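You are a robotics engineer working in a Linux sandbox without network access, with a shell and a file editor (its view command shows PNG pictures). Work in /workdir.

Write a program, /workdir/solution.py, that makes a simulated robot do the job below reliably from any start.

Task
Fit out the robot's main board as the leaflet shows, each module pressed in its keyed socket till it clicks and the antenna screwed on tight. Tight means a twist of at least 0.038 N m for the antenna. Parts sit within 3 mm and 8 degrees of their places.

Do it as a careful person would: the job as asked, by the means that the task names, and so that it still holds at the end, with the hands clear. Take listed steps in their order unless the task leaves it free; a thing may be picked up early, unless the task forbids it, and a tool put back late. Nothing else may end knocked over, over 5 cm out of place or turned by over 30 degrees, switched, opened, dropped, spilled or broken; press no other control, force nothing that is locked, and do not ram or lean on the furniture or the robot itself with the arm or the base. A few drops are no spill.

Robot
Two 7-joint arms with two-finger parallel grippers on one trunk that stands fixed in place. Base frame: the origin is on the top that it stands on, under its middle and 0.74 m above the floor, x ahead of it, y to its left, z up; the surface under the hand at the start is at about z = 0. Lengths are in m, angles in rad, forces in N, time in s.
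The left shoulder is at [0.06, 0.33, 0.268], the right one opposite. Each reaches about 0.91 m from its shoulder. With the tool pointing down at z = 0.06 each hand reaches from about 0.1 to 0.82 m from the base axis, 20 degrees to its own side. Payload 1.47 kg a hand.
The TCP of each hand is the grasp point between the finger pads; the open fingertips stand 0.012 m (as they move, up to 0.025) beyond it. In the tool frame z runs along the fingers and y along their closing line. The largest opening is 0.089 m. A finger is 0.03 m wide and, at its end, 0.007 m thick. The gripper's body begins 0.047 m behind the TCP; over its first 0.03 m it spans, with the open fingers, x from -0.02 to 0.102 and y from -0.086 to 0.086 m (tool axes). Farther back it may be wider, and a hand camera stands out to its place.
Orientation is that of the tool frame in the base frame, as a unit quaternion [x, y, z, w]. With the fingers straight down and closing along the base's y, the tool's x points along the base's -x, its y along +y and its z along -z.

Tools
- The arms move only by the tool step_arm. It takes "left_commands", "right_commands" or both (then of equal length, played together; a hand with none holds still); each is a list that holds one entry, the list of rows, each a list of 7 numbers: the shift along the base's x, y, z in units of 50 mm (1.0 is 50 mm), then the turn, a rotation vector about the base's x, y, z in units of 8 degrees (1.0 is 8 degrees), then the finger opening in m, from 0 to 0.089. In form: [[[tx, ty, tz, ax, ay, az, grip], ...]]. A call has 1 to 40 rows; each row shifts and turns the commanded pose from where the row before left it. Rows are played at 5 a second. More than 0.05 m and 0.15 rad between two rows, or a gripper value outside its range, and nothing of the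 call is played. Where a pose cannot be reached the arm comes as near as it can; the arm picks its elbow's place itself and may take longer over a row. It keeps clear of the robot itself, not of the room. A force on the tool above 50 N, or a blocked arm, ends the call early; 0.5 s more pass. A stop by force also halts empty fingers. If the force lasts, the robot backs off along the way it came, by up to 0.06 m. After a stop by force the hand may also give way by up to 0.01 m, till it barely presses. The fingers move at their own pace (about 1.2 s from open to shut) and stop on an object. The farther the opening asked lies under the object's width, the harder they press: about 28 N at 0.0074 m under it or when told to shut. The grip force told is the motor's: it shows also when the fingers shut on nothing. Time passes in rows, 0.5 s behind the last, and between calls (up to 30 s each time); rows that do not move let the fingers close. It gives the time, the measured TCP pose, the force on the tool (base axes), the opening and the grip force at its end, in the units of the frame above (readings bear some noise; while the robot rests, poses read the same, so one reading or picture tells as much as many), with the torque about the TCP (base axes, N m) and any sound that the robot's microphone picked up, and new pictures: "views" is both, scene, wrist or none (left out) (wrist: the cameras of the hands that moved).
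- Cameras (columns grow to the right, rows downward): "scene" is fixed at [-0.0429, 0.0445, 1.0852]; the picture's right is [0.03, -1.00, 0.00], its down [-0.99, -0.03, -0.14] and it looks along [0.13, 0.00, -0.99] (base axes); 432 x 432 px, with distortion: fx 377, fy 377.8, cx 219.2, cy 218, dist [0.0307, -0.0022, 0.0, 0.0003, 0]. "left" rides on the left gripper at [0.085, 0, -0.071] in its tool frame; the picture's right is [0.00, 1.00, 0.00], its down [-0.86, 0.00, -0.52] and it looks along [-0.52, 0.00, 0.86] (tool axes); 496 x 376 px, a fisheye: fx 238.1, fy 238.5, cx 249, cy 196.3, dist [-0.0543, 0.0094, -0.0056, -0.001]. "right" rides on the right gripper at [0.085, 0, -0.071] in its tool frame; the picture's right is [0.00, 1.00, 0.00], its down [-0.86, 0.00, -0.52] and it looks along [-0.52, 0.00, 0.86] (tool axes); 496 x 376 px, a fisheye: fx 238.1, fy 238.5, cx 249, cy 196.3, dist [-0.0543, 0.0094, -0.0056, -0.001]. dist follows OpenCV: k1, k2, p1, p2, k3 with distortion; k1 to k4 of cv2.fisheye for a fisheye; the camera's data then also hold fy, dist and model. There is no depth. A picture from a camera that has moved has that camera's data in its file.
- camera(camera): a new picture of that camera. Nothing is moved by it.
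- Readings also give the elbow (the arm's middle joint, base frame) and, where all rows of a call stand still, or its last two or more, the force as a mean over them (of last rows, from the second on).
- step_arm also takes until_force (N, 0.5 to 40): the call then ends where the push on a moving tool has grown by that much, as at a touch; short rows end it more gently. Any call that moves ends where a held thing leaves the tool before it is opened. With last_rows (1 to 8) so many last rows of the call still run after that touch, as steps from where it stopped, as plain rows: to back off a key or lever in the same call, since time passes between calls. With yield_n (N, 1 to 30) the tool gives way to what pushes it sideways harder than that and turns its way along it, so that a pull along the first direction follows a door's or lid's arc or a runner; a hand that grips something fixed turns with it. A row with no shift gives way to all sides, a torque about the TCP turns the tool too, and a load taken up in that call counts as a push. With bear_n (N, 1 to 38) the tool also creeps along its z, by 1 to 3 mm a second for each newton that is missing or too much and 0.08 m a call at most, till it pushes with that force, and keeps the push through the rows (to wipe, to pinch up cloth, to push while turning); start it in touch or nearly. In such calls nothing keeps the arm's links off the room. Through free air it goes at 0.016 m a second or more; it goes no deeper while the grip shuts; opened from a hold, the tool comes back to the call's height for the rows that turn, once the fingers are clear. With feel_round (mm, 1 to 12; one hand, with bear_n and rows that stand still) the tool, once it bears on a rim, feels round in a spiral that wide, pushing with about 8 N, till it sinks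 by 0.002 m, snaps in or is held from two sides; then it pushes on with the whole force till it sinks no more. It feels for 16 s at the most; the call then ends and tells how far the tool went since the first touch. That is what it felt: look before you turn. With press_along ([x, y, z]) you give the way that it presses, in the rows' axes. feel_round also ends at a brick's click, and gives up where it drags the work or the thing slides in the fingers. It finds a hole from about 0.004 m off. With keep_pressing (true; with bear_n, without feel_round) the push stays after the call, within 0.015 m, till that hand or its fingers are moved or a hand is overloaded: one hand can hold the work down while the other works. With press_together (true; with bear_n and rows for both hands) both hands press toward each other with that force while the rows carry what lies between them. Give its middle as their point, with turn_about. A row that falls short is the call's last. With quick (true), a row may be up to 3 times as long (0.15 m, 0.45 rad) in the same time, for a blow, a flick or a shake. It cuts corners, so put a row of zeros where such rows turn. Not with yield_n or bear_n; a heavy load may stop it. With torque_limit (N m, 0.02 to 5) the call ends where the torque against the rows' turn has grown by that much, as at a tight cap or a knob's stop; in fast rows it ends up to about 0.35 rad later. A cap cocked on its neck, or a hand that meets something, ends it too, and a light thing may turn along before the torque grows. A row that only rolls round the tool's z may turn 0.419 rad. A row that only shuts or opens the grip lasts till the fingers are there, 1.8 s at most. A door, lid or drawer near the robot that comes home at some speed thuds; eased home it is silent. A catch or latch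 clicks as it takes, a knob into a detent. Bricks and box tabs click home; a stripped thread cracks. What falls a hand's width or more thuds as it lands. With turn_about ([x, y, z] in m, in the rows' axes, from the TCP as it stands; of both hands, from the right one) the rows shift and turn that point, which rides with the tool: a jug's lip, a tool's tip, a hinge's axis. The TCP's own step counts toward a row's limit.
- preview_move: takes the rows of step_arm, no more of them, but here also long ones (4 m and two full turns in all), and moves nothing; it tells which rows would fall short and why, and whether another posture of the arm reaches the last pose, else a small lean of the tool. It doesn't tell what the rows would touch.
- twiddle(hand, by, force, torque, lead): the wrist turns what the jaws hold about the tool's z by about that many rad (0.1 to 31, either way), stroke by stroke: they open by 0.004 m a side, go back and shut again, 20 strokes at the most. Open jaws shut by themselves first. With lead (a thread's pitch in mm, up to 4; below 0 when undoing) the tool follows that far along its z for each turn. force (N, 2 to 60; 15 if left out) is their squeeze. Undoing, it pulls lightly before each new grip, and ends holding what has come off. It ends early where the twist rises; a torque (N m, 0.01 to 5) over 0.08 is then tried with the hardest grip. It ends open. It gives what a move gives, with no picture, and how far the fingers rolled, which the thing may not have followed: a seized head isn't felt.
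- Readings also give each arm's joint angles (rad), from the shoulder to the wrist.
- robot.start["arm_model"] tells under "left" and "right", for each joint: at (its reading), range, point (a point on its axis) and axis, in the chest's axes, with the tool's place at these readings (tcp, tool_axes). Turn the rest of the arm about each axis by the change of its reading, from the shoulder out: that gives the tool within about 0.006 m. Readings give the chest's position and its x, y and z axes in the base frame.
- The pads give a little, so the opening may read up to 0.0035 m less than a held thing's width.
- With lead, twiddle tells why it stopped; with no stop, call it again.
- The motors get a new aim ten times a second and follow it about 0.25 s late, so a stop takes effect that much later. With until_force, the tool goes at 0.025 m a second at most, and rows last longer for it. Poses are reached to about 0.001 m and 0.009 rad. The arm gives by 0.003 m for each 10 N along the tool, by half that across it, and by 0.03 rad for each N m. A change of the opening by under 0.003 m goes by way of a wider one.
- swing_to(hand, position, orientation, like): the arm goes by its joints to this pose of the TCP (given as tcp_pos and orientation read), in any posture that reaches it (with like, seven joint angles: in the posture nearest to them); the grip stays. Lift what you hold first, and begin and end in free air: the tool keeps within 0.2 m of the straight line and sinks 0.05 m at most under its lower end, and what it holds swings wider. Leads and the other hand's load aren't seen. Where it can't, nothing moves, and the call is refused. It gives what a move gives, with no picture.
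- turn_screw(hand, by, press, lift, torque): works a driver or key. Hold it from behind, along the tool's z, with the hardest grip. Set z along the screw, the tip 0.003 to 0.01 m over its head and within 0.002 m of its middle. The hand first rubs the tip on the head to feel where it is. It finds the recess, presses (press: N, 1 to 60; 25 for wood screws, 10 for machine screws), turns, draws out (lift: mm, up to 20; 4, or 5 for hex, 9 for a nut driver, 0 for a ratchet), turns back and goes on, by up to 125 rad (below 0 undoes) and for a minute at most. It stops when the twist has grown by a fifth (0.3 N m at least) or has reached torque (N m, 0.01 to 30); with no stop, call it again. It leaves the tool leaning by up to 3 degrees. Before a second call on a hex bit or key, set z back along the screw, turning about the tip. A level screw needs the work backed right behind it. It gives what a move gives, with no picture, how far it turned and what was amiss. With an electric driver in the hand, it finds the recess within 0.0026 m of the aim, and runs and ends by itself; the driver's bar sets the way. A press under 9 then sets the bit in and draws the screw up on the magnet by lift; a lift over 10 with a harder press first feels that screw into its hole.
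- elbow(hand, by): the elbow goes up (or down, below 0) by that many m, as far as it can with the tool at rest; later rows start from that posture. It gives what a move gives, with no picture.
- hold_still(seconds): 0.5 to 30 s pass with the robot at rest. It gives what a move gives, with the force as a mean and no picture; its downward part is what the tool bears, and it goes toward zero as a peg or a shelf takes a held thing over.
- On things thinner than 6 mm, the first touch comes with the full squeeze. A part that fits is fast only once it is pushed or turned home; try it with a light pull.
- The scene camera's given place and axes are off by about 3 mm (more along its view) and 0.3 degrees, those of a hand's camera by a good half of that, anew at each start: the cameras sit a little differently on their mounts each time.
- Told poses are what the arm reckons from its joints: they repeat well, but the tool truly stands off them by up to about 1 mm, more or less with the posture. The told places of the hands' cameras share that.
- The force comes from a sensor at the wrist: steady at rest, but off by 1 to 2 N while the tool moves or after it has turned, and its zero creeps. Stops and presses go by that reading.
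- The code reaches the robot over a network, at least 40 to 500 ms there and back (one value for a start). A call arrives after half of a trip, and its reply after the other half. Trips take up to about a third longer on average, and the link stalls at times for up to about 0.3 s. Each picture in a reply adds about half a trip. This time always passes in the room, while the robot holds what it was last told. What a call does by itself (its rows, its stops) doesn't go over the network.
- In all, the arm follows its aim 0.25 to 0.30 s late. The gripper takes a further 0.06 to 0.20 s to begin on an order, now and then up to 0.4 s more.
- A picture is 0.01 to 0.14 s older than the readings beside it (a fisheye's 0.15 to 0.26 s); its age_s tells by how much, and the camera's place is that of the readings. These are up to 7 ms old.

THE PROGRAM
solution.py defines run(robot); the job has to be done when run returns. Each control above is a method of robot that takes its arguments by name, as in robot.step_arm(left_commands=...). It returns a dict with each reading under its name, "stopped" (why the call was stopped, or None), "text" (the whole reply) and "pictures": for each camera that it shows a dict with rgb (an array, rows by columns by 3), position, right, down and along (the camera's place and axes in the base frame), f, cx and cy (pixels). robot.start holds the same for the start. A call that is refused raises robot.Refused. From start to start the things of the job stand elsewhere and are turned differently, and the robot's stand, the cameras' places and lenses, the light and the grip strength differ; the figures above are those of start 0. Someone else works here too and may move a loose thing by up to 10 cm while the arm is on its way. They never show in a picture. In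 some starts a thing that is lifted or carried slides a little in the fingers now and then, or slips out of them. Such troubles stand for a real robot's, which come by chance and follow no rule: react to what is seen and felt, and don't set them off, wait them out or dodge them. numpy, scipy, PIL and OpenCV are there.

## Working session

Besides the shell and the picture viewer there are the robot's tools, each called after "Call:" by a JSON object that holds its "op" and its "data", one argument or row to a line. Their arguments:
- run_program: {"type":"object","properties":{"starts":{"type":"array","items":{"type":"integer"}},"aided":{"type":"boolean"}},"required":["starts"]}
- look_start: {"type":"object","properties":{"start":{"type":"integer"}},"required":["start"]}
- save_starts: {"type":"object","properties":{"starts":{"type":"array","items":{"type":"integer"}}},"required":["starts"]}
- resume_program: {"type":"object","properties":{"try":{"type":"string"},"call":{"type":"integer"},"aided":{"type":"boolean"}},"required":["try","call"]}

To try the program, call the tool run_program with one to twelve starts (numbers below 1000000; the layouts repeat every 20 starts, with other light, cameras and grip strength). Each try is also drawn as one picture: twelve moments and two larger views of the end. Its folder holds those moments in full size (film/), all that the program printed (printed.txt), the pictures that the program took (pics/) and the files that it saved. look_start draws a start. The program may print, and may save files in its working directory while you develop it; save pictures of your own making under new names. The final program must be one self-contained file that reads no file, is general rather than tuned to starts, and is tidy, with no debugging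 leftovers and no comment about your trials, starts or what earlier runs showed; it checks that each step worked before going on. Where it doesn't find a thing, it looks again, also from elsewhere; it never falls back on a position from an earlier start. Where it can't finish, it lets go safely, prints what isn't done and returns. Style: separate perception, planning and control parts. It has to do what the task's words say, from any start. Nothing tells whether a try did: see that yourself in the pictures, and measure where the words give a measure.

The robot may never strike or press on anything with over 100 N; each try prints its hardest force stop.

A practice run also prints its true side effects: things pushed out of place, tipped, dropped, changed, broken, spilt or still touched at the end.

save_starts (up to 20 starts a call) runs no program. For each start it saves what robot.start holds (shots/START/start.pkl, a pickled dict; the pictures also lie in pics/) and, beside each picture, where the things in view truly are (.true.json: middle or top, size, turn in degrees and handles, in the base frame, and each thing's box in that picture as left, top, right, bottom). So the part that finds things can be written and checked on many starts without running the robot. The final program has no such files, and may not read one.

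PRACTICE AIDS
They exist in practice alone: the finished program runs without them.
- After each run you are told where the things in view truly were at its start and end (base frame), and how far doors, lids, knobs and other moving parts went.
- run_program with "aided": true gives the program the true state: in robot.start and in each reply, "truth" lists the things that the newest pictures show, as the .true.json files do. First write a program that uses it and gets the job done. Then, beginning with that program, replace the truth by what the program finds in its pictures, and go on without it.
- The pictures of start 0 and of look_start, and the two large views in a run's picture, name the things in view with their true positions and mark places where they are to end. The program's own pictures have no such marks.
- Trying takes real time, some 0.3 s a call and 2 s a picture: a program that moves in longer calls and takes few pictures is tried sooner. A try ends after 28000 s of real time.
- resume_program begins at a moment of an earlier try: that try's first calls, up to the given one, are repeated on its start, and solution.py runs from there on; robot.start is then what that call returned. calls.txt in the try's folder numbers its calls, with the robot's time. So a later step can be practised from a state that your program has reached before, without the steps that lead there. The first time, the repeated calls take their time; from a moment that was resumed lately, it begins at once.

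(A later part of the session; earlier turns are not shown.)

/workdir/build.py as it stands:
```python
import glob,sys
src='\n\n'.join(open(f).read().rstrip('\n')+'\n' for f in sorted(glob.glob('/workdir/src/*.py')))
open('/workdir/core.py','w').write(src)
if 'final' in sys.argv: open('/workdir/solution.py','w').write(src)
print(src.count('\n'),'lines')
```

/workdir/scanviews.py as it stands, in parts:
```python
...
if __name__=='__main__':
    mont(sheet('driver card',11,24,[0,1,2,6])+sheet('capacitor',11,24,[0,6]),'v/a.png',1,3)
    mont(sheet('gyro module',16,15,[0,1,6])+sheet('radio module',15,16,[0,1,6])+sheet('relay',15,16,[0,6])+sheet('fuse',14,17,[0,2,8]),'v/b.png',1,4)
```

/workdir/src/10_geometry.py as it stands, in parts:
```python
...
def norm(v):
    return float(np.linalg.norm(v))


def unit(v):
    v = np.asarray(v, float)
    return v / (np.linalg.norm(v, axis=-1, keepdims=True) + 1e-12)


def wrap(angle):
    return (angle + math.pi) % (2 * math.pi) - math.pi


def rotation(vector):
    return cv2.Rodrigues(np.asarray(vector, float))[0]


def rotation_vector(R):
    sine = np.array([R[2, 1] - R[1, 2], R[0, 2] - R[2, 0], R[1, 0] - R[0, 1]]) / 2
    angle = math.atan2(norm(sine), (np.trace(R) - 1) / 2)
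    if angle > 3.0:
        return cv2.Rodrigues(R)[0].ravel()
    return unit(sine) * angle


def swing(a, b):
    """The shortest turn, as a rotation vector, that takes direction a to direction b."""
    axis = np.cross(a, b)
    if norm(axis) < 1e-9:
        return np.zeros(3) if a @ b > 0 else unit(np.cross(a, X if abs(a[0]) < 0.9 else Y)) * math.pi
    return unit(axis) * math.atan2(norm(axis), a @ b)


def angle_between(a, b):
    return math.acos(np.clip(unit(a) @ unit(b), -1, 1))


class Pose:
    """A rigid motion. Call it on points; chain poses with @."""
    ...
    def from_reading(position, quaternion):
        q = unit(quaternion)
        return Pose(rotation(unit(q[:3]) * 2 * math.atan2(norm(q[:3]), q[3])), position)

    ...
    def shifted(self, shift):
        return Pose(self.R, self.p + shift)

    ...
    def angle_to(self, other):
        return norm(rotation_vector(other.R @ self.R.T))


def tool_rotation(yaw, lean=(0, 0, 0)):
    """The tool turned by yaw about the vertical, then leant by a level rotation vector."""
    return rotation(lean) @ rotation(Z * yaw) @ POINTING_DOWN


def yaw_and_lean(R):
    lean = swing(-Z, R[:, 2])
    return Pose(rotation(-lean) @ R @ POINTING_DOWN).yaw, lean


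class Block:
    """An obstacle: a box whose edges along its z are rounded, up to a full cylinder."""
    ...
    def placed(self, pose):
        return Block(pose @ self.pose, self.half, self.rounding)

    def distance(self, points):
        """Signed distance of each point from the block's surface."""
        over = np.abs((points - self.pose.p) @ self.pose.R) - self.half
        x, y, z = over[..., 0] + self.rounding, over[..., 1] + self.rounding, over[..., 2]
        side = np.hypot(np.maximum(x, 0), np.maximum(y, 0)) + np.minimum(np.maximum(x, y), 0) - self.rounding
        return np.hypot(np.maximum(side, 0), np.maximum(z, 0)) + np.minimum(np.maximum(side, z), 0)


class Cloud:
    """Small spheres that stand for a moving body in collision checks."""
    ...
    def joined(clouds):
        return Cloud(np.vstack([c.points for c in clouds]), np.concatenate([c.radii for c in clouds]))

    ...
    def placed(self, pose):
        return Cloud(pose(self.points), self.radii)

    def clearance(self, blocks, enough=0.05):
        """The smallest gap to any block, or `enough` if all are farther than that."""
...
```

View /workdir/v/m.png

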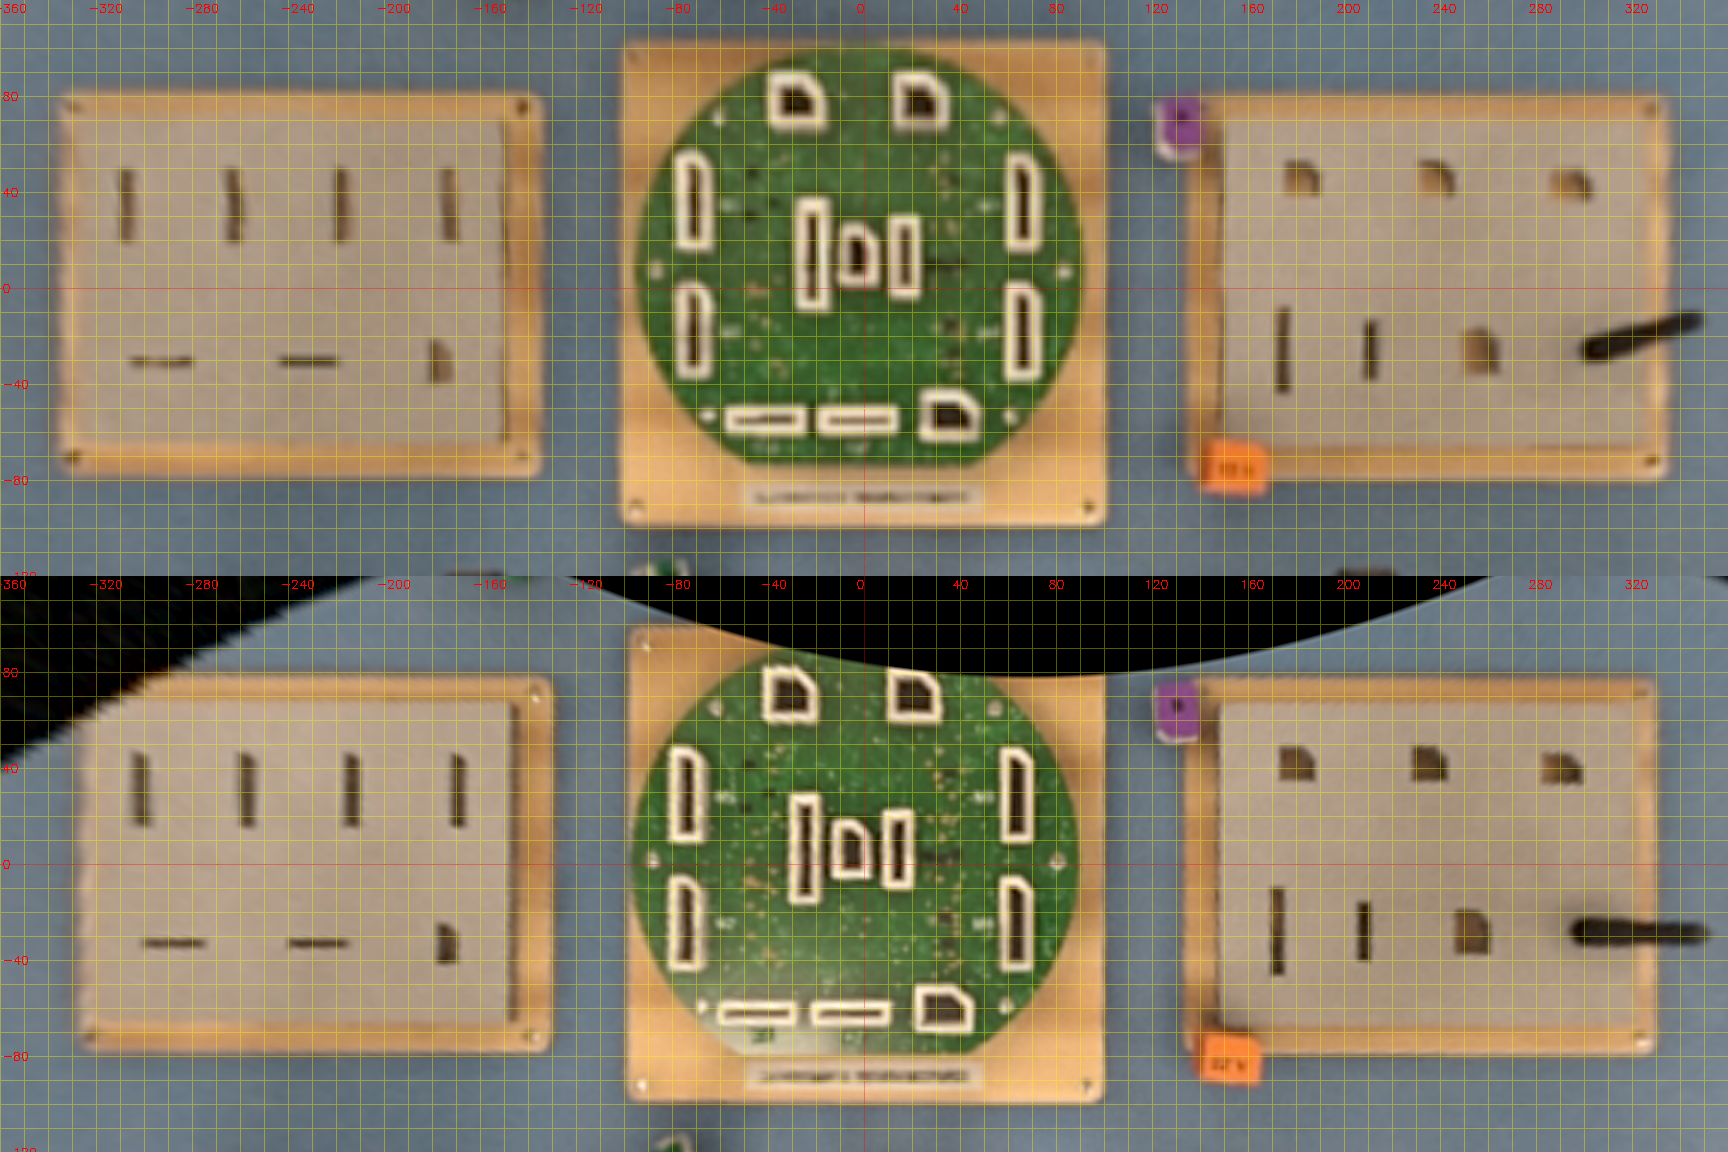

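```bash
cd /workdir; cat > src/20_models.py <<'E'
# ======================================================================================
# Models: the shapes of the modules, the bench, the leaflet and the hand
# ======================================================================================

(MAT, WOOD, FOAM, BOARD, PAPER, WHITE, BLACK, GREEN, LIME, ORANGE, PURPLE, RED, BLUE, METAL, FINS,
 GOLD, FINGER, UNKNOWN) = range(18)


def rectangle(width, length, cut=0.0, at=(0, 0)):
    """A counter-clockwise outline; `cut` takes off the (+x, +y) corner, which is the key."""
    x, y = width / 2, length / 2
    corner = [(x, y - cut), (x - cut, y)] if cut else [(x, y)]
    return np.array([(-x, -y), (x, -y), *corner, (-x, y)]) + at


def disc(radius, sides=24, at=(0, 0), arc=None):
    angles = np.linspace(*arc, sides) if arc else np.arange(sides) * 2 * math.pi / sides
    return radius * np.c_[np.cos(angles), np.sin(angles)] + at


def grown(outline, by):
    """The outline with every side moved outward by the same distance."""
    along = unit(np.roll(outline, -1, axis=0) - outline)
    out = np.c_[along[:, 1], -along[:, 0]]
    before = np.roll(out, 1, axis=0)
    return outline + by * (out + before) / (1 + (out * before).sum(axis=1, keepdims=True))


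class Prism:
    """A convex outline drawn out from z = low to high (mm), with the colour of its faces."""

    def __init__(self, outline, low, high, colour, top=None, pose=None):
        outline, count = np.array(outline, float), len(outline)
        self.corners = (pose or Pose())(np.vstack([np.c_[outline, [z] * count] for z in (low, high)]) * MM)
        ring = list(range(count))
        self.faces = [[i, (i + 1) % count, (i + 1) % count + count, i + count] for i in ring]
        self.faces += [ring[::-1], [i + count for i in ring]]
        self.colours = np.array([colour] * (count + 1) + [colour if top is None else top])
        a, b, c = (self.corners[[face[i] for face in self.faces]] for i in range(3))
        self.normals = unit(np.cross(b - a, c - b) / MM ** 2)
        self.offsets = (self.normals * a).sum(axis=1)
        self.middle = self.corners.mean(axis=0)
        self.reach = np.linalg.norm(self.corners - self.middle, axis=1).max()
        self.edges = [(i, (i + 1) % count, i, count) for i in ring]
        self.edges += [(i + count, (i + 1) % count + count, i, count + 1) for i in ring]
        self.edges += [(i, i + count, i, (i - 1) % count) for i in ring]

    def holds(self, points):
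        return (points @ self.normals.T < self.offsets).all(axis=1)

    def cast(self, origin, rays):
        """For each ray the distance at which it enters (inf if it misses) and the face there."""
        slopes = rays @ self.normals.T
        slopes[slopes == 0] = 1e-12
        reached = (self.offsets - self.normals @ origin) / slopes
        entering = np.where(slopes < 0, reached, -np.inf)
        face = entering.argmax(axis=1)
        depth = entering[np.arange(len(rays)), face]
        hit = (depth > 0) & (depth < np.where(slopes > 0, reached, np.inf).min(axis=1))
        return np.where(hit, depth, np.inf), face


def rays_near(origin, rays, middle, reach):
    """The indices of the rays that pass through a sphere."""
    way = middle - origin
    if norm(way) <= reach:
        return np.arange(len(rays))
    return np.flatnonzero(rays @ way > math.sqrt(way @ way - reach ** 2))


class Shape:
    """A rigid thing made of prisms."""

    def __init__(self, prisms):
        self.prisms = prisms
        self.corners = np.vstack([prism.corners for prism in prisms])
        self.middle = (self.corners.min(axis=0) + self.corners.max(axis=0)) / 2
        self.reach = np.linalg.norm(self.corners - self.middle, axis=1).max()

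    def cast(self, origin, rays):
        """Depth, colour and face normal where each ray first meets the shape."""
        depth, colour, normal = np.full(len(rays), np.inf), np.full(len(rays), UNKNOWN), np.zeros((len(rays), 3))
        near = rays_near(origin, rays, self.middle, self.reach)
        near_rays = rays[near]
        for prism in self.prisms if len(near) else ():
            chosen = rays_near(origin, near_rays, prism.middle, prism.reach)
            if len(chosen):
                found, face = prism.cast(origin, near_rays[chosen])
                first = found < depth[near[chosen]]
                chosen, face = near[chosen[first]], face[first]
                depth[chosen], colour[chosen], normal[chosen] = found[first], prism.colours[face], prism.normals[face]
        return depth, colour, normal

    @functools.cached_property
    def edges(self):
        """Both ends of every edge, and the normals of the two faces that meet in it."""
        return np.array([(p.corners[a], p.corners[b], p.normals[f], p.normals[g])
                         for p in self.prisms for a, b, f, g in p.edges])

    @functools.lru_cache(maxsize=None)
    def skin(self, spacing):
        """Points spread evenly on the outside: places, normals, colours and the area of each."""
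        found = []
        for prism in self.prisms:
            for face, normal, colour in zip(prism.faces, prism.normals, prism.colours):
                corners = prism.corners[face]
                axes = np.array([unit(corners[1] - corners[0]), unit(np.cross(normal, corners[1] - corners[0]))])
                flat = (corners - corners[0]) @ axes.T
                low, size = flat.min(axis=0), np.ptp(flat, axis=0)
                counts = np.maximum(1, np.round(size / spacing)).astype(int)
                cells = (np.indices(counts).reshape(2, -1).T + 0.5) / counts
                points = corners[0] + (low + cells * size) @ axes
                keep = prism.holds(points - 0.01 * MM * normal)
                for other in self.prisms:
                    keep &= ~other.holds(points + 0.1 * MM * normal)
                found += [(*point, *normal, colour, np.prod(size / counts)) for point in points[keep]]
        found = np.array(found)
        return found[:, :3], found[:, 3:6], found[:, 6].astype(int), found[:, 7]


def socket_walls(plug, at, low, high):
    inner, outer = grown(plug, 0.3) + at, grown(plug, 2.8) + at
    walls = [Prism([inner[i - 1], outer[i - 1], outer[i], inner[i]], low, high, WHITE) for i in range(len(plug))]
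    return walls + [Prism(inner, low, low + 1, BLACK)]


@dataclass(eq=False)
class Grip:
    """A box (mm) in the thing's frame, turned by `turn`, that the pads can squeeze along `axis`."""
    axis: int
    low: tuple
    high: tuple
    turn: float = 0.0
    seats: bool = True


@dataclass(eq=False)
class Kind:
    """A kind of thing to fit. Its origin is the middle of its plug's underside, z is up."""
    name: str
    shape: Shape
    blocks: list
    grips: list
    seats: list
    marks: tuple
    reversible: bool = False

    @functools.cached_property
    def cloud(self):
        return Cloud(np.vstack([self.shape.skin(5 * MM)[0], self.hull]), 0.0)

    @functools.cached_property
    def hull(self):
        return self.shape.corners[ConvexHull(self.shape.corners).vertices]

    @functools.cached_property
    def centre_of_mass(self):
        points, normals, _, areas = self.shape.skin(2 * MM)
        volumes = ((points - self.shape.middle) * normals).sum(axis=1) * areas
        return self.shape.middle + 0.75 * volumes @ (points - self.shape.middle) / volumes.sum()

    @functools.cached_property
    def rests(self):
        """For each way it can lie still on a flat top, the direction in its frame that is down."""
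        hull, downs = ConvexHull(self.hull), [-Z]
        for *normal, offset in hull.equations:
            normal = np.array(normal)
            foot = self.centre_of_mass - (normal @ self.centre_of_mass + offset) * normal
            supported = (hull.equations[:, :3] @ foot + hull.equations[:, 3] < 1e-6).all()
            if supported and all(angle_between(normal, down) > 4 * DEG for down in downs):
                downs.append(normal)
        return downs

    def resting(self, down, x, y, yaw):
        """Its pose on the mat with that direction down and its middle over (x, y)."""
        R = rotation(Z * yaw) @ rotation(swing(down, -Z))
        middle = R @ self.shape.middle
        return Pose(R, (x - middle[0], y - middle[1], -(self.hull @ R[2]).min()))


PLUG_LENGTH = 6 * MM
GYRO_PLUG = rectangle(8, 16, 4)
LONG_PLUG, SHORT_PLUG = rectangle(4, 36), rectangle(4, 24)
RELAY_PLUG = rectangle(16, 12, 5)
FUSE_PLUG = rectangle(24, 2.2)
CAPACITOR_PLUG = rectangle(14, 14, 5)
DRIVER_PLUG = rectangle(6, 30, 3)
RADIO_PLUG = rectangle(14, 18, 5)

GYRO = Kind(
    'gyro module',
    Shape([Prism(GYRO_PLUG, 0, 6, WHITE), Prism(rectangle(16, 22, 3.5), 6, 14, WHITE),
           Prism(rectangle(16, 22, 3.5), 14, 15.6, PURPLE), Prism(rectangle(4, 4), 15.6, 16.2, BLACK)]),
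    blocks=[Block.between((-8, -11, 0), (8, 11, 16.2))],
    grips=[Grip(0, (-8, -11, 6), (8, 7.5, 15.6)), Grip(1, (-8, -11, 6), (4.5, 11, 15.6)),
           Grip(2, (-4, -8, 0), (4, 8, 16), seats=False)],
    seats=[(0, 4, 27)], marks=(PURPLE, WHITE))

PROCESSOR = Kind(
    'processor board',
    Shape([Prism(LONG_PLUG + (-18, 0), 0, 6, BLACK), Prism(SHORT_PLUG + (18, 0), 0, 6, BLACK),
           Prism(rectangle(8, 40, at=(-18, 0)), 6, 18, BLACK), Prism(rectangle(8, 28, at=(18, 0)), 6, 18, BLACK),
           Prism(rectangle(46, 60), 18, 20, RED), *socket_walls(RADIO_PLUG, (0, 8), 19.1, 26),
           Prism(rectangle(12, 12, at=(-6, -19)), 20, 21.5, BLACK),
           Prism(rectangle(8, 5, at=(12, -27)), 20, 23, METAL)]),
    blocks=[Block.between((-23, -30, 18), (23, 30, 26)), Block.between((-22, -20, 0), (22, 20, 18))],
    grips=[Grip(0, (-23, -30, 18), (23, 30, 20)), Grip(1, (-23, -30, 18), (23, 30, 20))],
    seats=[(0, 4, 27)], marks=(RED,))

RELAY = Kind(
    'relay',
    Shape([Prism(RELAY_PLUG, 0, 6, BLACK), Prism(rectangle(22, 18, 4), 6, 28, ORANGE)]),
    blocks=[Block.between((-11, -9, 0), (11, 9, 28))],
    grips=[Grip(0, (-11, -9, 6), (11, 5, 28)), Grip(1, (-11, -9, 6), (7, 9, 28)),
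           Grip(2, (-8, -6, 0), (8, 6, 28), seats=False)],
    seats=[(36, -58, 27)], marks=(ORANGE,))

FUSE = Kind(
    'fuse',
    Shape([Prism(rectangle(8.5, 2.2, at=(x, 0)), 0, 6, METAL) for x in (-7.75, 7.75)]
          + [Prism(rectangle(7, 2.2), 0, 6, LIME), Prism(rectangle(29, 8), 6, 25, LIME),
             Prism(rectangle(25, 6), 25, 28, LIME)]),
    blocks=[Block.between((-14.5, -4, 0), (14.5, 4, 28))],
    grips=[Grip(1, (-14.5, -4, 6), (14.5, 4, 25)), Grip(0, (-14.5, -4, 6), (14.5, 4, 25), seats=False)],
    seats=[(-36, -60, 27), (0, -60, 27)], marks=(LIME,), reversible=True)

CAPACITOR = Kind(
    'capacitor',
    Shape([Prism(CAPACITOR_PLUG, 0, 6, BLACK), Prism(rectangle(24, 24, 5), 6, 9, BLACK),
           Prism(disc(11.3), 9, 45.8, BLUE), Prism(disc(9), 45.8, 46, METAL),
           Prism(disc(11.5, 4, arc=(27 * DEG, 63 * DEG)), 10, 44, WHITE)]),
    blocks=[Block.between((-12, -12, 0), (12, 12, 9)), Block.between((-11.5, -11.5, 9), (11.5, 11.5, 46), 11.5)],
    grips=[Grip(0, (-11.3, -1, 9), (11.3, 1, 46), turn=angle * DEG) for angle in range(0, 180, 30)],
    seats=[(-24, 64, 27), (24, 64, 27)], marks=(BLUE,))

DRIVER = Kind(
    'driver card',
    Shape([Prism(DRIVER_PLUG, 0, 6, WHITE), Prism(rectangle(11, 40), 6, 10.5, WHITE),
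           Prism(rectangle(1.6, 40, at=(-4.2, 0)), 10.5, 41.6, GREEN),
           Prism(rectangle(8.9, 38, at=(1.05, 0)), 12, 41.5, FINS)]
          + [Prism(rectangle(1, 6, at=(-5.5, y)), z - 2.5, z + 2.5, BLACK) for y in (-12, 0, 12) for z in (21, 33)]),
    blocks=[Block.between((-6, -20, 0), (5.5, 20, 41.6))],
    grips=[Grip(0, (-5.7, -19, 12), (5.5, 19, 41.5)), Grip(1, (-5, -20, 12), (5.5, 20, 41.5), seats=False)],
    seats=[(x, y, 27) for x in (-64, 64) for y in (25, -25)], marks=(GREEN, FINS))

RADIO = Kind(
    'radio module',
    Shape([Prism(RADIO_PLUG, 0, 6, BLACK), Prism(rectangle(22, 28, 4), 6, 9, GREEN),
           Prism(rectangle(21, 27, 4), 9, 18, METAL), Prism(disc(3, 12), 18, 26, GOLD)]),
    blocks=[Block.between((-11, -14, 0), (11, 14, 18)), Block.between((-3.5, -3.5, 18), (3.5, 3.5, 26), 3.5)],
    grips=[Grip(0, (-11, -14, 6), (11, 10, 18)), Grip(1, (-11, -14, 6), (7, 14, 18))],
    seats=[(0, 12, 47)], marks=(METAL, GREEN, GOLD))

ANTENNA = Kind(
    'antenna',
    Shape([Prism(disc(6.5, 16), 0, 14, BLACK), Prism(disc(4.3, 12), 14, 35, BLACK),
           Prism(disc(3.7, 12), 35, 55, BLACK)]),
    blocks=[Block.between((-6.5, -6.5, 0), (6.5, 6.5, 55), 6.5)],
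    grips=[Grip(0, (-6.5, -1, 0), (6.5, 1, 14), turn=angle * DEG) for angle in range(0, 180, 30)],
    seats=[(0, 12, 67)], marks=(BLACK,))

# The leaflet's order of work.
MODULES = (GYRO, PROCESSOR, RELAY, FUSE, CAPACITOR, DRIVER, RADIO)

# The bench is the main board on its base plate with a tray on either side. Its frame has the
# origin on the mat under the board's middle, y toward the capacitor sockets.
ANTENNA_PIN = np.array([299, -28, 11]) * MM
SOCKETS = ([(LONG_PLUG, (-18, 4)), (SHORT_PLUG, (18, 4))]
           + [(plug, seat[:2]) for plug, kind in ((GYRO_PLUG, GYRO), (RELAY_PLUG, RELAY), (FUSE_PLUG, FUSE),
                                                  (CAPACITOR_PLUG, CAPACITOR), (DRIVER_PLUG, DRIVER))
              for seat in kind.seats])
PLATES = Shape([Prism(rectangle(200, 200), 0, 8, WOOD), Prism(disc(90, 36, arc=(-60 * DEG, 240 * DEG)), 24, 26, BOARD)]
               + [Prism(rectangle(200, 160, at=(x, 0)), 0, 4, WOOD) for x in (-235, 235)]
               + [Prism(rectangle(176, 136, at=(x, 0)), 4, 10, FOAM) for x in (-235, 235)])
SOCKET_RIMS = Shape([wall for plug, at in SOCKETS for wall in socket_walls(plug, at, 26, 33)])
BENCH_BLOCKS = ([Block.between((-100, -100, -10), (100, 100, 8)), Block.between((-90, -90, 0), (90, 90, 27), 90)]
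                + [Block.between((x - 100, -80, -10), (x + 100, 80, 4)) for x in (-235, 235)]
                + [Block.between((x - 88, -68, -10), (x + 88, 68, 10)) for x in (-235, 235)]
                + [Block.between((*(plug.min(axis=0) + at - 3), 20), (*(plug.max(axis=0) + at + 3), 33))
                   for plug, at in SOCKETS])

# The leaflet leans back on a stand. Its origin is the middle of its foot edge, y points behind it.
LEAFLET_HEIGHT = 0.27
LEAFLET_SLOPE = Pose(rotation(X * 55 * DEG))
LEAFLET = Shape([Prism(rectangle(420, 322, at=(0, 161)), -3, 0, PAPER, pose=LEAFLET_SLOPE)])
LEAFLET_BLOCK = Block.between((-214, -3, -200), (214, 328, 4)).placed(LEAFLET_SLOPE)

# The table top and the robot's own fixed parts: the camera pole and the feet of the two arms.
TABLE_BLOCK = Block.between((-2000, -2000, -100), (2000, 2000, 0))
POLE_BLOCKS = [Block.between((-52, -52, 0), (52, 52, 60), 52), Block.between((-36, -36, 0), (36, 36, 100), 36),
               Block.between((-115, -32, 80), (82, 32, 135)), Block.between((-20, -20, 0), (20, 20, 1000), 20)]
ARM_FOOT_BLOCKS = [Block.between((-66, -66, 0), (66, 66, 14), 66), Block.between((-53, -53, 0), (53, 53, 330), 53),
                   Block.between((-92, -35, 0), (0, 35, 65))]

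# The hand, in the tool frame.
WIDEST_OPENING = 0.089
PAD_HALF_WIDTH = 15 * MM
PAD_LENGTH = 34 * MM
CAMERA_TILT = 31.15 * DEG
CAMERA_MOUNT = Pose(rotation(-Y * CAMERA_TILT) @ rotation(Z * 90 * DEG), (0.085, 0, -0.071))
HAND_BODY = Cloud.joined([
    Cloud.box((-22, -55, -110), (32, 55, -46), 14, 9),
    Cloud.box((-40, -50, -152), (40, 50, -100), 20, 14),
    Cloud.box((-59, -22, -120), (-25, 22, -80), 14, 8),
    Cloud.box((-20, -15, -15), (20, 15, 15), 9, 6).placed(Pose(rotation(-Y * CAMERA_TILT), (0.0905, 0, -0.082))),
    Cloud([(x * MM, 0, -0.12 + (x - 30) * 0.5 * MM) for x in range(30, 90, 12)], 14 * MM),
    Cloud([(0, 0, -z * MM) for z in range(165, 280, 22)], 50 * MM)])


def fingertip(opening):
    """How far beyond the TCP the fingertips stand: the fingers swing on an arc."""
    return -0.0299 + math.sqrt(0.055 ** 2 - (opening / 2 - 0.009) ** 2)


@functools.lru_cache(maxsize=None)
def hand_cloud(opening_mm):
    gap, tip = opening_mm / 2, fingertip(opening_mm * MM) / MM
    bulge = min(gap + 52, 88)
    finger = Cloud.joined([
        Cloud.box((-15, gap, tip - 12), (15, gap + 7, tip), 4),
        Cloud.box((-15, gap, tip - 38), (15, gap + 7, tip - 12), 6),
        Cloud.box((-9, gap + 4, tip - 40), (9, gap + 14, tip - 11), 6, 2),
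        Cloud.box((-16, gap + 2, tip - 54), (16, gap + 24, tip - 36), 8, 5),
        Cloud.box((-13, gap + 14, tip - 68), (13, gap + 36, tip - 48), 8, 5),
        Cloud.box((-11, gap + 30, tip - 95), (11, bulge, tip - 62), 10, 6)])
    return Cloud.joined([finger, finger.placed(Pose(rotation(Z * math.pi))), HAND_BODY])


def hand_at(tool, opening):
    return hand_cloud(round(opening / MM)).placed(tool)
E
cat > src/25_world.py <<'E'
@dataclass(eq=False)
class Part:
    """One thing to fit, and what is known of it."""
    kind: Kind
    pose: Pose
    seat: int | None = None
    doubt: float = 0.0
    failures: int = 0

    @property
    def middle(self):
        return self.pose(self.kind.shape.middle)

    @property
    def blocks(self):
        blocks = [block.placed(self.pose) for block in self.kind.blocks]
        return [Block(b.pose, b.half + self.doubt, b.rounding + self.doubt) for b in blocks]


@dataclass
class World:
    """All that has been found so far."""
    arm_feet: list
    bench: Pose | None = None
    leaflet: Pose | None = None
    parts: list = field(default_factory=list)

    def seat_pose(self, kind, seat):
        return self.bench @ Pose(p=np.array(kind.seats[seat]) * MM)

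    def free_seats(self, kind):
        taken = {part.seat for part in self.parts if part.kind is kind}
        return [seat for seat in range(len(kind.seats)) if seat not in taken]

    def loose(self, kind=None):
        return [part for part in self.parts if part.seat is None and kind in (None, part.kind)]

    def robot_blocks(self):
        return POLE_BLOCKS + [block.placed(Pose(p=foot)) for foot in self.arm_feet for block in ARM_FOOT_BLOCKS]

    def supports(self):
        """What a loose part may rest on."""
        return [TABLE_BLOCK] + [block.placed(self.bench) for block in BENCH_BLOCKS if self.bench]

    def blocks(self, without=None):
        """Everything that stands in the hand's way. Till the leaflet is found it may be anywhere."""
        leaflet = (LEAFLET_BLOCK.placed(self.leaflet) if self.leaflet
                   else TABLE_BLOCK.placed(Pose(p=Z * LEAFLET_HEIGHT)))
        parts = [block for part in self.parts if part is not without for block in part.blocks]
        return self.supports() + self.robot_blocks() + [leaflet] + parts
E
cat > src/50_motion_planning.py <<'E'
# ======================================================================================
# Planning: postures, routes and camera places
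# ======================================================================================

ROW_SHIFT, ROW_TURN = 0.045, 0.14
JOINT_MARGIN = np.array([0.15, 0.1, 0.15, 0.06, 0.2, 0.1, 0.2])
STRAIGHT_WRIST = 0.2
TRAVEL_GAP = 0.02


class Kinematics:
    """One arm's joints, as robot.start describes them."""

    def __init__(self, model, chest):
        self.zero = np.array(model['at'])
        self.range = np.array(model['range'])
        self.points = chest(np.array(model['point']))
        self.axes = unit(np.array(model['axis']) @ chest.R.T)
        u, _, vt = np.linalg.svd(np.array(model['tool_axes']).T)
        self.tool = chest @ Pose(u @ vt, model['tcp'])
        self.foot = self.points[0] * (1, 1, 0)
        upper_arm = self.forward(np.array([0, 0.5, 0, 2, 0, 1, 0]))[1][2] - self.points[0]
        self.heading = math.atan2(upper_arm[1], upper_arm[0])

    def forward(self, joints):
        """The tool's pose, and a point on each joint's axis with that axis."""
        R, shift, points, axes = np.eye(3), np.zeros(3), np.empty((7, 3)), np.empty((7, 3))
        for i, (point, axis, angle) in enumerate(zip(self.points, self.axes, joints - self.zero)):
            points[i], axes[i] = R @ point + shift, R @ axis
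            R = R @ rotation(axis * angle)
            shift = points[i] - R @ point
        return Pose(R, shift) @ self.tool, points, axes

    def azimuth(self, point):
        return math.atan2(point[1] - self.foot[1], point[0] - self.foot[0])

    def solve(self, joints, goal, free=slice(None), rounds=6):
        """The joints nearest to the given ones that reach the goal, or None."""
        joints = joints.copy()
        for _ in range(rounds):
            tool, points, axes = self.forward(joints)
            error = np.r_[goal.p - tool.p, rotation_vector(goal.R @ tool.R.T)]
            if np.abs(error).max() < 5e-4:
                return joints
            jacobian = np.vstack([np.cross(axes, tool.p - points).T, axes.T])[:, free]
            step = jacobian.T @ np.linalg.solve(jacobian @ jacobian.T + 1e-5 * np.eye(6), error)
            joints[free] += step / max(1.0, np.abs(step).max() / 0.4)
        return None

    def comfortable(self, joints, slack=0.0):
        margin = JOINT_MARGIN * (1 - slack)
        inside = (joints > self.range[:, 0] + margin) & (joints < self.range[:, 1] - margin)
        return inside.all() and joints[5] > STRAIGHT_WRIST * (1 - slack) and joints[3] > 0.6

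    def posture(self, tool):
        """The elbow-up joints for a tool pose, or None where the arm cannot take it with ease."""
        wrist = tool(-0.247 * Z)
        if not 0.17 < norm((wrist - self.foot)[:2]) < 0.78:
            return None
        joints = np.array([(self.azimuth(wrist) - self.heading) * self.axes[0, 2], 0.2, 0, 2.1, 0, 0.85, 0])
        guess, _, axes = self.forward(joints)
        joints[6] = wrap(yaw_and_lean(tool.R)[0] - yaw_and_lean(guess.R)[0]) * np.sign(axes[6, 2])
        joints = self.solve(joints, tool, free=[0, 1, 3, 4, 5, 6], rounds=14)
        if joints is None:
            return None
        joints[6] = wrap(joints[6])
        return joints if self.comfortable(joints) else None

    def follow(self, joints, poses):
        """The joints at each pose of a path, moved as little as can be, as the robot does."""
        trail = []
        for pose in poses:
            moved = self.solve(joints, pose)
            if moved is None or np.abs(moved - joints).max() > 0.7 or not self.comfortable(moved, slack=0.6):
                return None
            joints = moved
            trail.append(joints)
        return trail

    def forearm(self, joints):
        points = self.forward(joints)[1]
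        wrist, elbow = points[5], points[3]
        return Cloud([wrist + t * (elbow - wrist) for t in (0, 0.2, 0.4, 0.6, 0.8, 1)], [0.075] + [0.06] * 5)

    def blocks(self, joints):
        """The whole arm, as an obstacle to the other one."""
        tool, points, _ = self.forward(joints)
        shoulder, elbow, wrist = points[0], points[3], points[5]
        return [Block.rod(shoulder - 0.07 * Z, shoulder + 0.07 * Z, 0.115), Block.rod(shoulder, elbow, 0.11),
                Block.rod(elbow, wrist, 0.1), Block.rod(tool(-0.32 * Z), tool(0.03 * Z), 0.115)]

    def line(self, start, goal, joints=None, shift=ROW_SHIFT):
        """Poses along a straight move. The tool turns the way that keeps the last joint in range."""
        (yaw, lean), (goal_yaw, goal_lean) = yaw_and_lean(start.R), yaw_and_lean(goal.R)
        turn = wrap(goal_yaw - yaw)
        final = None if joints is None else self.posture(goal)
        if final is not None:
            sense = np.sign(self.forward(joints)[2][6, 2])
            wanted = (final[6] - joints[6]) * sense + self.azimuth(goal.p) - self.azimuth(start.p)
            turn += 2 * math.pi * round((wanted - turn) / (2 * math.pi))
        count = math.ceil(max(1, norm(goal.p - start.p) / shift, (abs(turn) + norm(goal_lean - lean)) / ROW_TURN))
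        return [Pose(tool_rotation(yaw + t * turn, lean + t * (goal_lean - lean)), start.p + t * (goal.p - start.p))
                for t in np.arange(1, count + 1) / count]


def via_points(kinematics, start, goal):
    """Ways to get from one tool pose to another, the simplest first."""
    yield []
    top = max(start.p[2], goal.p[2])
    heights = sorted({max(top, height) for height in (0, 0.11, 0.15, 0.22, 0.33)})
    for height in heights:
        yield [start.shifted(Z * (height - start.p[2])), goal.shifted(Z * (height - goal.p[2]))]
    for height in heights[-3:]:
        first, last = start.shifted(Z * (height - start.p[2])), goal.shifted(Z * (height - goal.p[2]))
        upright = [Pose(tool_rotation(yaw_and_lean(pose.R)[0]), pose.p) for pose in (first, last)]
        yield [first, upright[0], upright[1], last]
        halfway = (kinematics.azimuth(start.p) + kinematics.azimuth(goal.p)) / 2
        for radius, aside in itertools.product((0.4, 0.32, 0.5), (0, 0.5, -0.5)):
            place = kinematics.foot + rotation(Z * (halfway + aside)) @ X * radius + Z * height
            yield [first, Pose(upright[0].R, place), Pose(upright[1].R, place), last]


def plan_routes(kinematics, joints, start, goal, body, blocks):
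    """Yield clear routes, each a list of straight legs of poses. `body` is in the tool frame."""
    ends = [(pose.p, body.placed(pose).clearance(blocks) - 1.5 * MM) for pose in (start, goal)]

    def clear(pose):
        gap = min([TRAVEL_GAP] + [end_gap + 0.1 * norm(pose.p - end) for end, end_gap in ends])
        return body.placed(pose).clearance(blocks, gap) >= gap

    for vias in via_points(kinematics, start, goal):
        legs, here, now = [], start, joints
        for there in vias + [goal]:
            if norm(there.p - here.p) < 0.2 * MM and here.angle_to(there) < 0.1 * DEG:
                continue
            poses = kinematics.line(here, there, now)
            between = [a.shifted((b.p - a.p) / 2) for a, b in zip([here] + poses, poses)]
            trail = kinematics.follow(now, poses) if all(map(clear, poses + between)) else None
            if trail is None or any(kinematics.forearm(q).clearance(blocks) < 0.005 for q in trail):
                break
            legs.append(poses)
            here, now = there, trail[-1]
        else:
            yield legs


def fits(kinematics, tool, opening, blocks, gap):
    """Whether the arm can hold the tool there, with the hand at least `gap` clear of all."""
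    if hand_at(tool, opening).clearance(blocks, gap) < gap:
        return False
    joints = kinematics.posture(tool)
    return joints is not None and kinematics.forearm(joints).clearance(blocks) > 0.015


def sight_clear(camera, point, blocks, spare=0.025):
    way = camera - point
    line = point + np.arange(spare, norm(way), 0.004)[:, None] * unit(way)
    return Cloud(line, 0.004).clearance(blocks, 0.001) > 0


@functools.lru_cache(maxsize=None)
def camera_places():
    """Tool rotations, each with the directions from a target to the camera that show it well."""
    rays = unit([(right, down, 1) for right in (-0.7, -0.35, 0, 0.35, 0.7) for down in (-0.6, -0.3, 0)])
    places = []
    for yaw, pitch in itertools.product(np.arange(0, 360, 30) * DEG, np.array([0, -20, 20]) * DEG):
        R = tool_rotation(yaw, rotation(Z * yaw) @ Y * pitch)
        places += [(R, -R @ CAMERA_MOUNT.R @ ray, abs(pitch) + 0.5 * abs(ray[0])) for ray in rays]
    return [place for place in places if place[1][2] > math.cos(52 * DEG)]


def plan_views(kinematics, tool, opening, target, distance, earlier, blocks, spread=50 * DEG):
    """Yield tool poses from which to see a target, from other sides than the earlier cameras."""
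    sides = unit(np.reshape(earlier, (-1, 3)) - target)
    yaw = wrap(yaw_and_lean(tool.R)[0] - kinematics.azimuth(tool.p) + math.pi)
    options = []
    for (R, side, awkward), farther in itertools.product(camera_places(), (1, 1.25, 1.6)):
        pose = Pose(R, target + side * distance * farther - R @ CAMERA_MOUNT.p)
        novelty = math.acos(min(1.0, (sides @ side).max())) if len(sides) else spread * (side[2] > 0.8)
        turn = abs(wrap(Pose(R @ POINTING_DOWN).yaw - kinematics.azimuth(pose.p) + math.pi) - yaw)
        cost = 4 * max(0, 1 - novelty / spread) + 3 * (farther - 1) + 0.6 * turn + 0.5 * awkward
        options.append((cost + 2 * norm(pose.p - tool.p), pose))
    for _, pose in sorted(options, key=lambda option: option[0]):
        if (pose.p[2] > 0.04 and fits(kinematics, pose, opening, blocks, TRAVEL_GAP)
                and sight_clear(pose(CAMERA_MOUNT.p), target, blocks)):
            yield pose
E
python3 build.py; python3 - <<'E'
import time; t=time.time()
from core import *
import pickle
np.set_printoptions(precision=3,suppress=True,linewidth=200)
print(time.time()-t, CAMERA_MOUNT.R.T, len(hand_cloud(40).points))
for k in MODULES: print(k.name,k.centre_of_mass*1000,[(np.round(d,2).tolist(),round(np.degrees(np.arccos(-d[2])))) for d in k.rests],len(k.cloud.points))
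d=pickle.load(open('shots/0/start.pkl','rb'))
chest=Pose(np.array(d['chest axes']).T,d['chest position'])
for a in('left','right'):
    K=Kinematics(d['arm_model'][a],chest); print(K.foot,K.heading)
    T=Pose.from_reading(d[a+'_tcp_pos'],d[a+'_orientation']); t=time.time(); print(K.posture(T),d[a+'_joint angles'],time.time()-t)
    for r in (0.15,0.18,0.2,0.22,0.25,0.3,0.5,0.65,0.7,0.73,0.76):
        print(r,[K.posture(Pose(tool_rotation(np.pi),K.foot+[r,0,z])) for z in (0.03,0.15,0.33)])
E
```

```text
755 lines
0.6380374431610107 [[ 0.     1.     0.   ]
 [-0.856  0.    -0.517]
 [-0.517  0.     0.856]] 857
gyro module [-0.119 -0.191  9.412] [([-0.0, -0.0, -1.0], 0), ([-0.0, -0.89, -0.45], 63), ([0.83, -0.0, -0.55], 56), ([0.0, -1.0, 0.0], 90), ([1.0, -0.0, -0.0], 90), ([-1.0, 0.0, -0.0], 90), ([-0.83, -0.0, -0.55], 56), ([0.53, 0.53, -0.66], 49), ([0.0, 0.89, -0.45], 63), ([0.0, 0.0, 1.0], 180), ([-0.0, 1.0, -0.0], 90), ([0.71, 0.71, -0.0], 90)] 103
processor board [-1.764  0.19  14.828] [([-0.0, -0.0, -1.0], 0), ([1.0, -0.0, -0.08], 85), ([-1.0, 0.0, -0.08], 85), ([-0.0, -0.0, 1.0], 180)] 430
relay [-0.241 -0.119 15.439] [([-0.0, -0.0, -1.0], 0), ([0.0, -1.0, 0.0], 90), ([1.0, -0.0, -0.0], 90), ([0.71, 0.71, -0.0], 90), ([-0.0, -0.0, 1.0], 180), ([-0.0, 1.0, -0.0], 90), ([-1.0, -0.0, 0.0], 90), ([0.55, 0.55, -0.64], 50)] 122
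fuse [-0.    -0.081 15.885] [([-0.0, -0.0, -1.0], 0), ([0.0, -1.0, 0.0], 90), ([1.0, 0.0, 0.0], 90), ([0.83, 0.0, 0.55], 124), ([-1.0, -0.0, 0.0], 90), ([-0.0, 1.0, -0.0], 90), ([0.0, 0.0, 1.0], 180), ([-0.83, -0.0, 0.55], 124)] 126
capacitor [-0.027  0.061 24.227] [([-0.0, -0.0, -1.0], 0), ([-1.0, 0.0, 0.02], 91), ([0.84, 0.54, 0.07], 94), ([1.0, -0.0, 0.02], 91), ([0.0, -1.0, 0.02], 91), ([0.54, 0.84, 0.07], 94), ([0.0, 1.0, 0.02], 91), ([0.71, 0.71, 0.06], 93), ([0.0, -0.0, 1.0], 180)] 335
driver card [ 0.066  0.099 22.625] [([-0.0, -0.0, -1.0], 0), ([0.11, -0.99, 0.03], 92), ([0.11, 0.99, 0.03], 92), ([-0.0, -0.77, -0.64], 50), ([0.0, -1.0, 0.0], 90), ([0.01, 0.0, 1.0], 179), ([-1.0, -0.0, 0.0], 90), ([1.0, 0.0, 0.0], 90), ([-0.0, 1.0, -0.0], 90)] 278
radio module [-0.155 -0.157 10.699] [([-0.0, -0.0, -1.0], 0), ([0.73, -0.0, 0.68], 133), ([-0.73, 0.0, 0.68], 133), ([0.0, -0.61, 0.8], 143), ([0.35, -0.35, 0.87], 150), ([-0.0, 0.61, 0.8], 143), ([-0.0, -0.77, -0.64], 50), ([0.83, -0.0, -0.55], 56), ([0.46, 0.46, -0.76], 40), ([0.0, 1.0, 0.06], 93), ([-1.0, -0.0, 0.06], 93), ([0.7, 0.7, 0.08], 94), ([-0.83, -0.0, -0.55], 56), ([-0.0, 0.77, -0.64], 50), ([0.41, 0.41, 0.81], 145), ([1.0, 0.0, 0.06], 93), ([0.0, -1.0, 0.06], 93), ([0.0, -0.0, 1.0], 180)] 171
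[0.06 0.33 0.  ] 0.00021935067106541362
[ 0.357 -0.305  0.     2.285  0.     1.162 -2.784] [0.661, -0.318, -0.272, 2.283, -0.093, 1.166, -2.705] 0.0011277198791503906
0.15 [None, None, None]
0.18 [None, array([ 0.   , -1.142,  0.   ,  3.052,  0.   ,  1.232, -0.   ]), array([ 0.   , -1.046,  0.   ,  2.501,  0.   ,  1.686, -0.   ])]
0.2 [None, array([ 0.   , -1.007,  0.   ,  3.007,  0.   ,  1.141, -0.   ]), array([ 0.   , -0.972,  0.   ,  2.476,  0.   ,  1.638, -0.   ])]
0.22 [None, array([ 0.   , -0.886,  0.   ,  2.96 ,  0.   ,  1.068, -0.   ]), array([ 0.   , -0.899,  0.   ,  2.447,  0.   ,  1.593, -0.   ])]
0.25 [array([ 0.   , -0.272,  0.   ,  3.024,  0.   ,  0.389, -0.   ]), array([ 0.   , -0.72 ,  0.   ,  2.881,  0.   ,  0.981, -0.   ]), array([ 0.   , -0.789,  0.   ,  2.397,  0.   ,  1.533, -0.   ])]
0.3 [array([ 0.   , -0.099,  0.   ,  2.855,  0.   ,  0.386, -0.   ]), array([ 0.   , -0.489,  0.   ,  2.738,  0.   ,  0.892, -0.   ]), array([ 0.   , -0.611,  0.   ,  2.294,  0.   ,  1.458, -0.   ])]
0.5 [array([ 0.   ,  0.414,  0.   ,  2.125,  0.   ,  0.602, -0.   ]), array([ 0.   ,  0.187,  0.   ,  2.045,  0.   ,  0.909, -0.   ]), array([ 0.   ,  0.072,  0.   ,  1.664,  0.   ,  1.406, -0.   ])]
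0.65 [array([ 0.   ,  0.847,  0.   ,  1.374,  0.   ,  0.92 , -0.   ]), array([ 0.   ,  0.696,  0.   ,  1.276,  0.   ,  1.169, -0.   ]), None]
0.7 [array([ 0.   ,  1.075,  0.   ,  0.96 ,  0.   ,  1.106, -0.   ]), array([ 0.   ,  0.983,  0.   ,  0.782,  0.   ,  1.377, -0.   ]), None]
0.73 [None, None, None]
0.76 [None, None, None]
[ 0.06 -0.33  0.  ] 0.00032756709237086954
[ 0.584 -0.357  0.     2.083  0.     1.416 -2.56 ] [1.07, -0.393, -0.393, 2.08, -0.148, 1.428, -2.416] 0.0011715888977050781
0.15 [None, None, None]
0.18 [None, array([ 0.   , -1.143,  0.   ,  3.052,  0.   ,  1.233,  0.001]), array([ 0.   , -1.046,  0.   ,  2.501,  0.   ,  1.686,  0.001])]
0.2 [None, array([ 0.   , -1.008,  0.   ,  3.008,  0.   ,  1.142,  0.001]), array([ 0.   , -0.972,  0.   ,  2.476,  0.   ,  1.638,  0.001])]
0.22 [None, array([ 0.   , -0.887,  0.   ,  2.96 , -0.   ,  1.068,  0.001]), array([ 0.   , -0.899,  0.   ,  2.447,  0.   ,  1.594,  0.001])]
0.25 [array([ 0.   , -0.272,  0.   ,  3.025, -0.   ,  0.389,  0.   ]), array([ 0.   , -0.72 ,  0.   ,  2.881, -0.   ,  0.981,  0.   ]), array([ 0.   , -0.789,  0.   ,  2.397,  0.   ,  1.534,  0.001])]
0.3 [array([ 0.   , -0.099,  0.   ,  2.855, -0.   ,  0.386,  0.   ]), array([ 0.   , -0.489,  0.   ,  2.738, -0.   ,  0.893,  0.   ]), array([ 0.   , -0.611,  0.   ,  2.294,  0.   ,  1.458,  0.   ])]
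0.5 [array([-0.   ,  0.414,  0.   ,  2.125,  0.   ,  0.602,  0.   ]), array([-0.   ,  0.187,  0.   ,  2.045,  0.   ,  0.909,  0.   ]), array([-0.   ,  0.072,  0.   ,  1.664,  0.   ,  1.406,  0.   ])]
0.65 [array([-0.   ,  0.847,  0.   ,  1.375,  0.   ,  0.92 ,  0.   ]), array([-0.   ,  0.696,  0.   ,  1.277,  0.   ,  1.169,  0.   ]), None]
0.7 [array([-0.   ,  1.075,  0.   ,  0.961,  0.   ,  1.105,  0.   ]), array([-0.   ,  0.983,  0.   ,  0.783,  0.   ,  1.376,  0.   ]), None]
0.73 [None, None, None]
0.76 [None, None, None]
```

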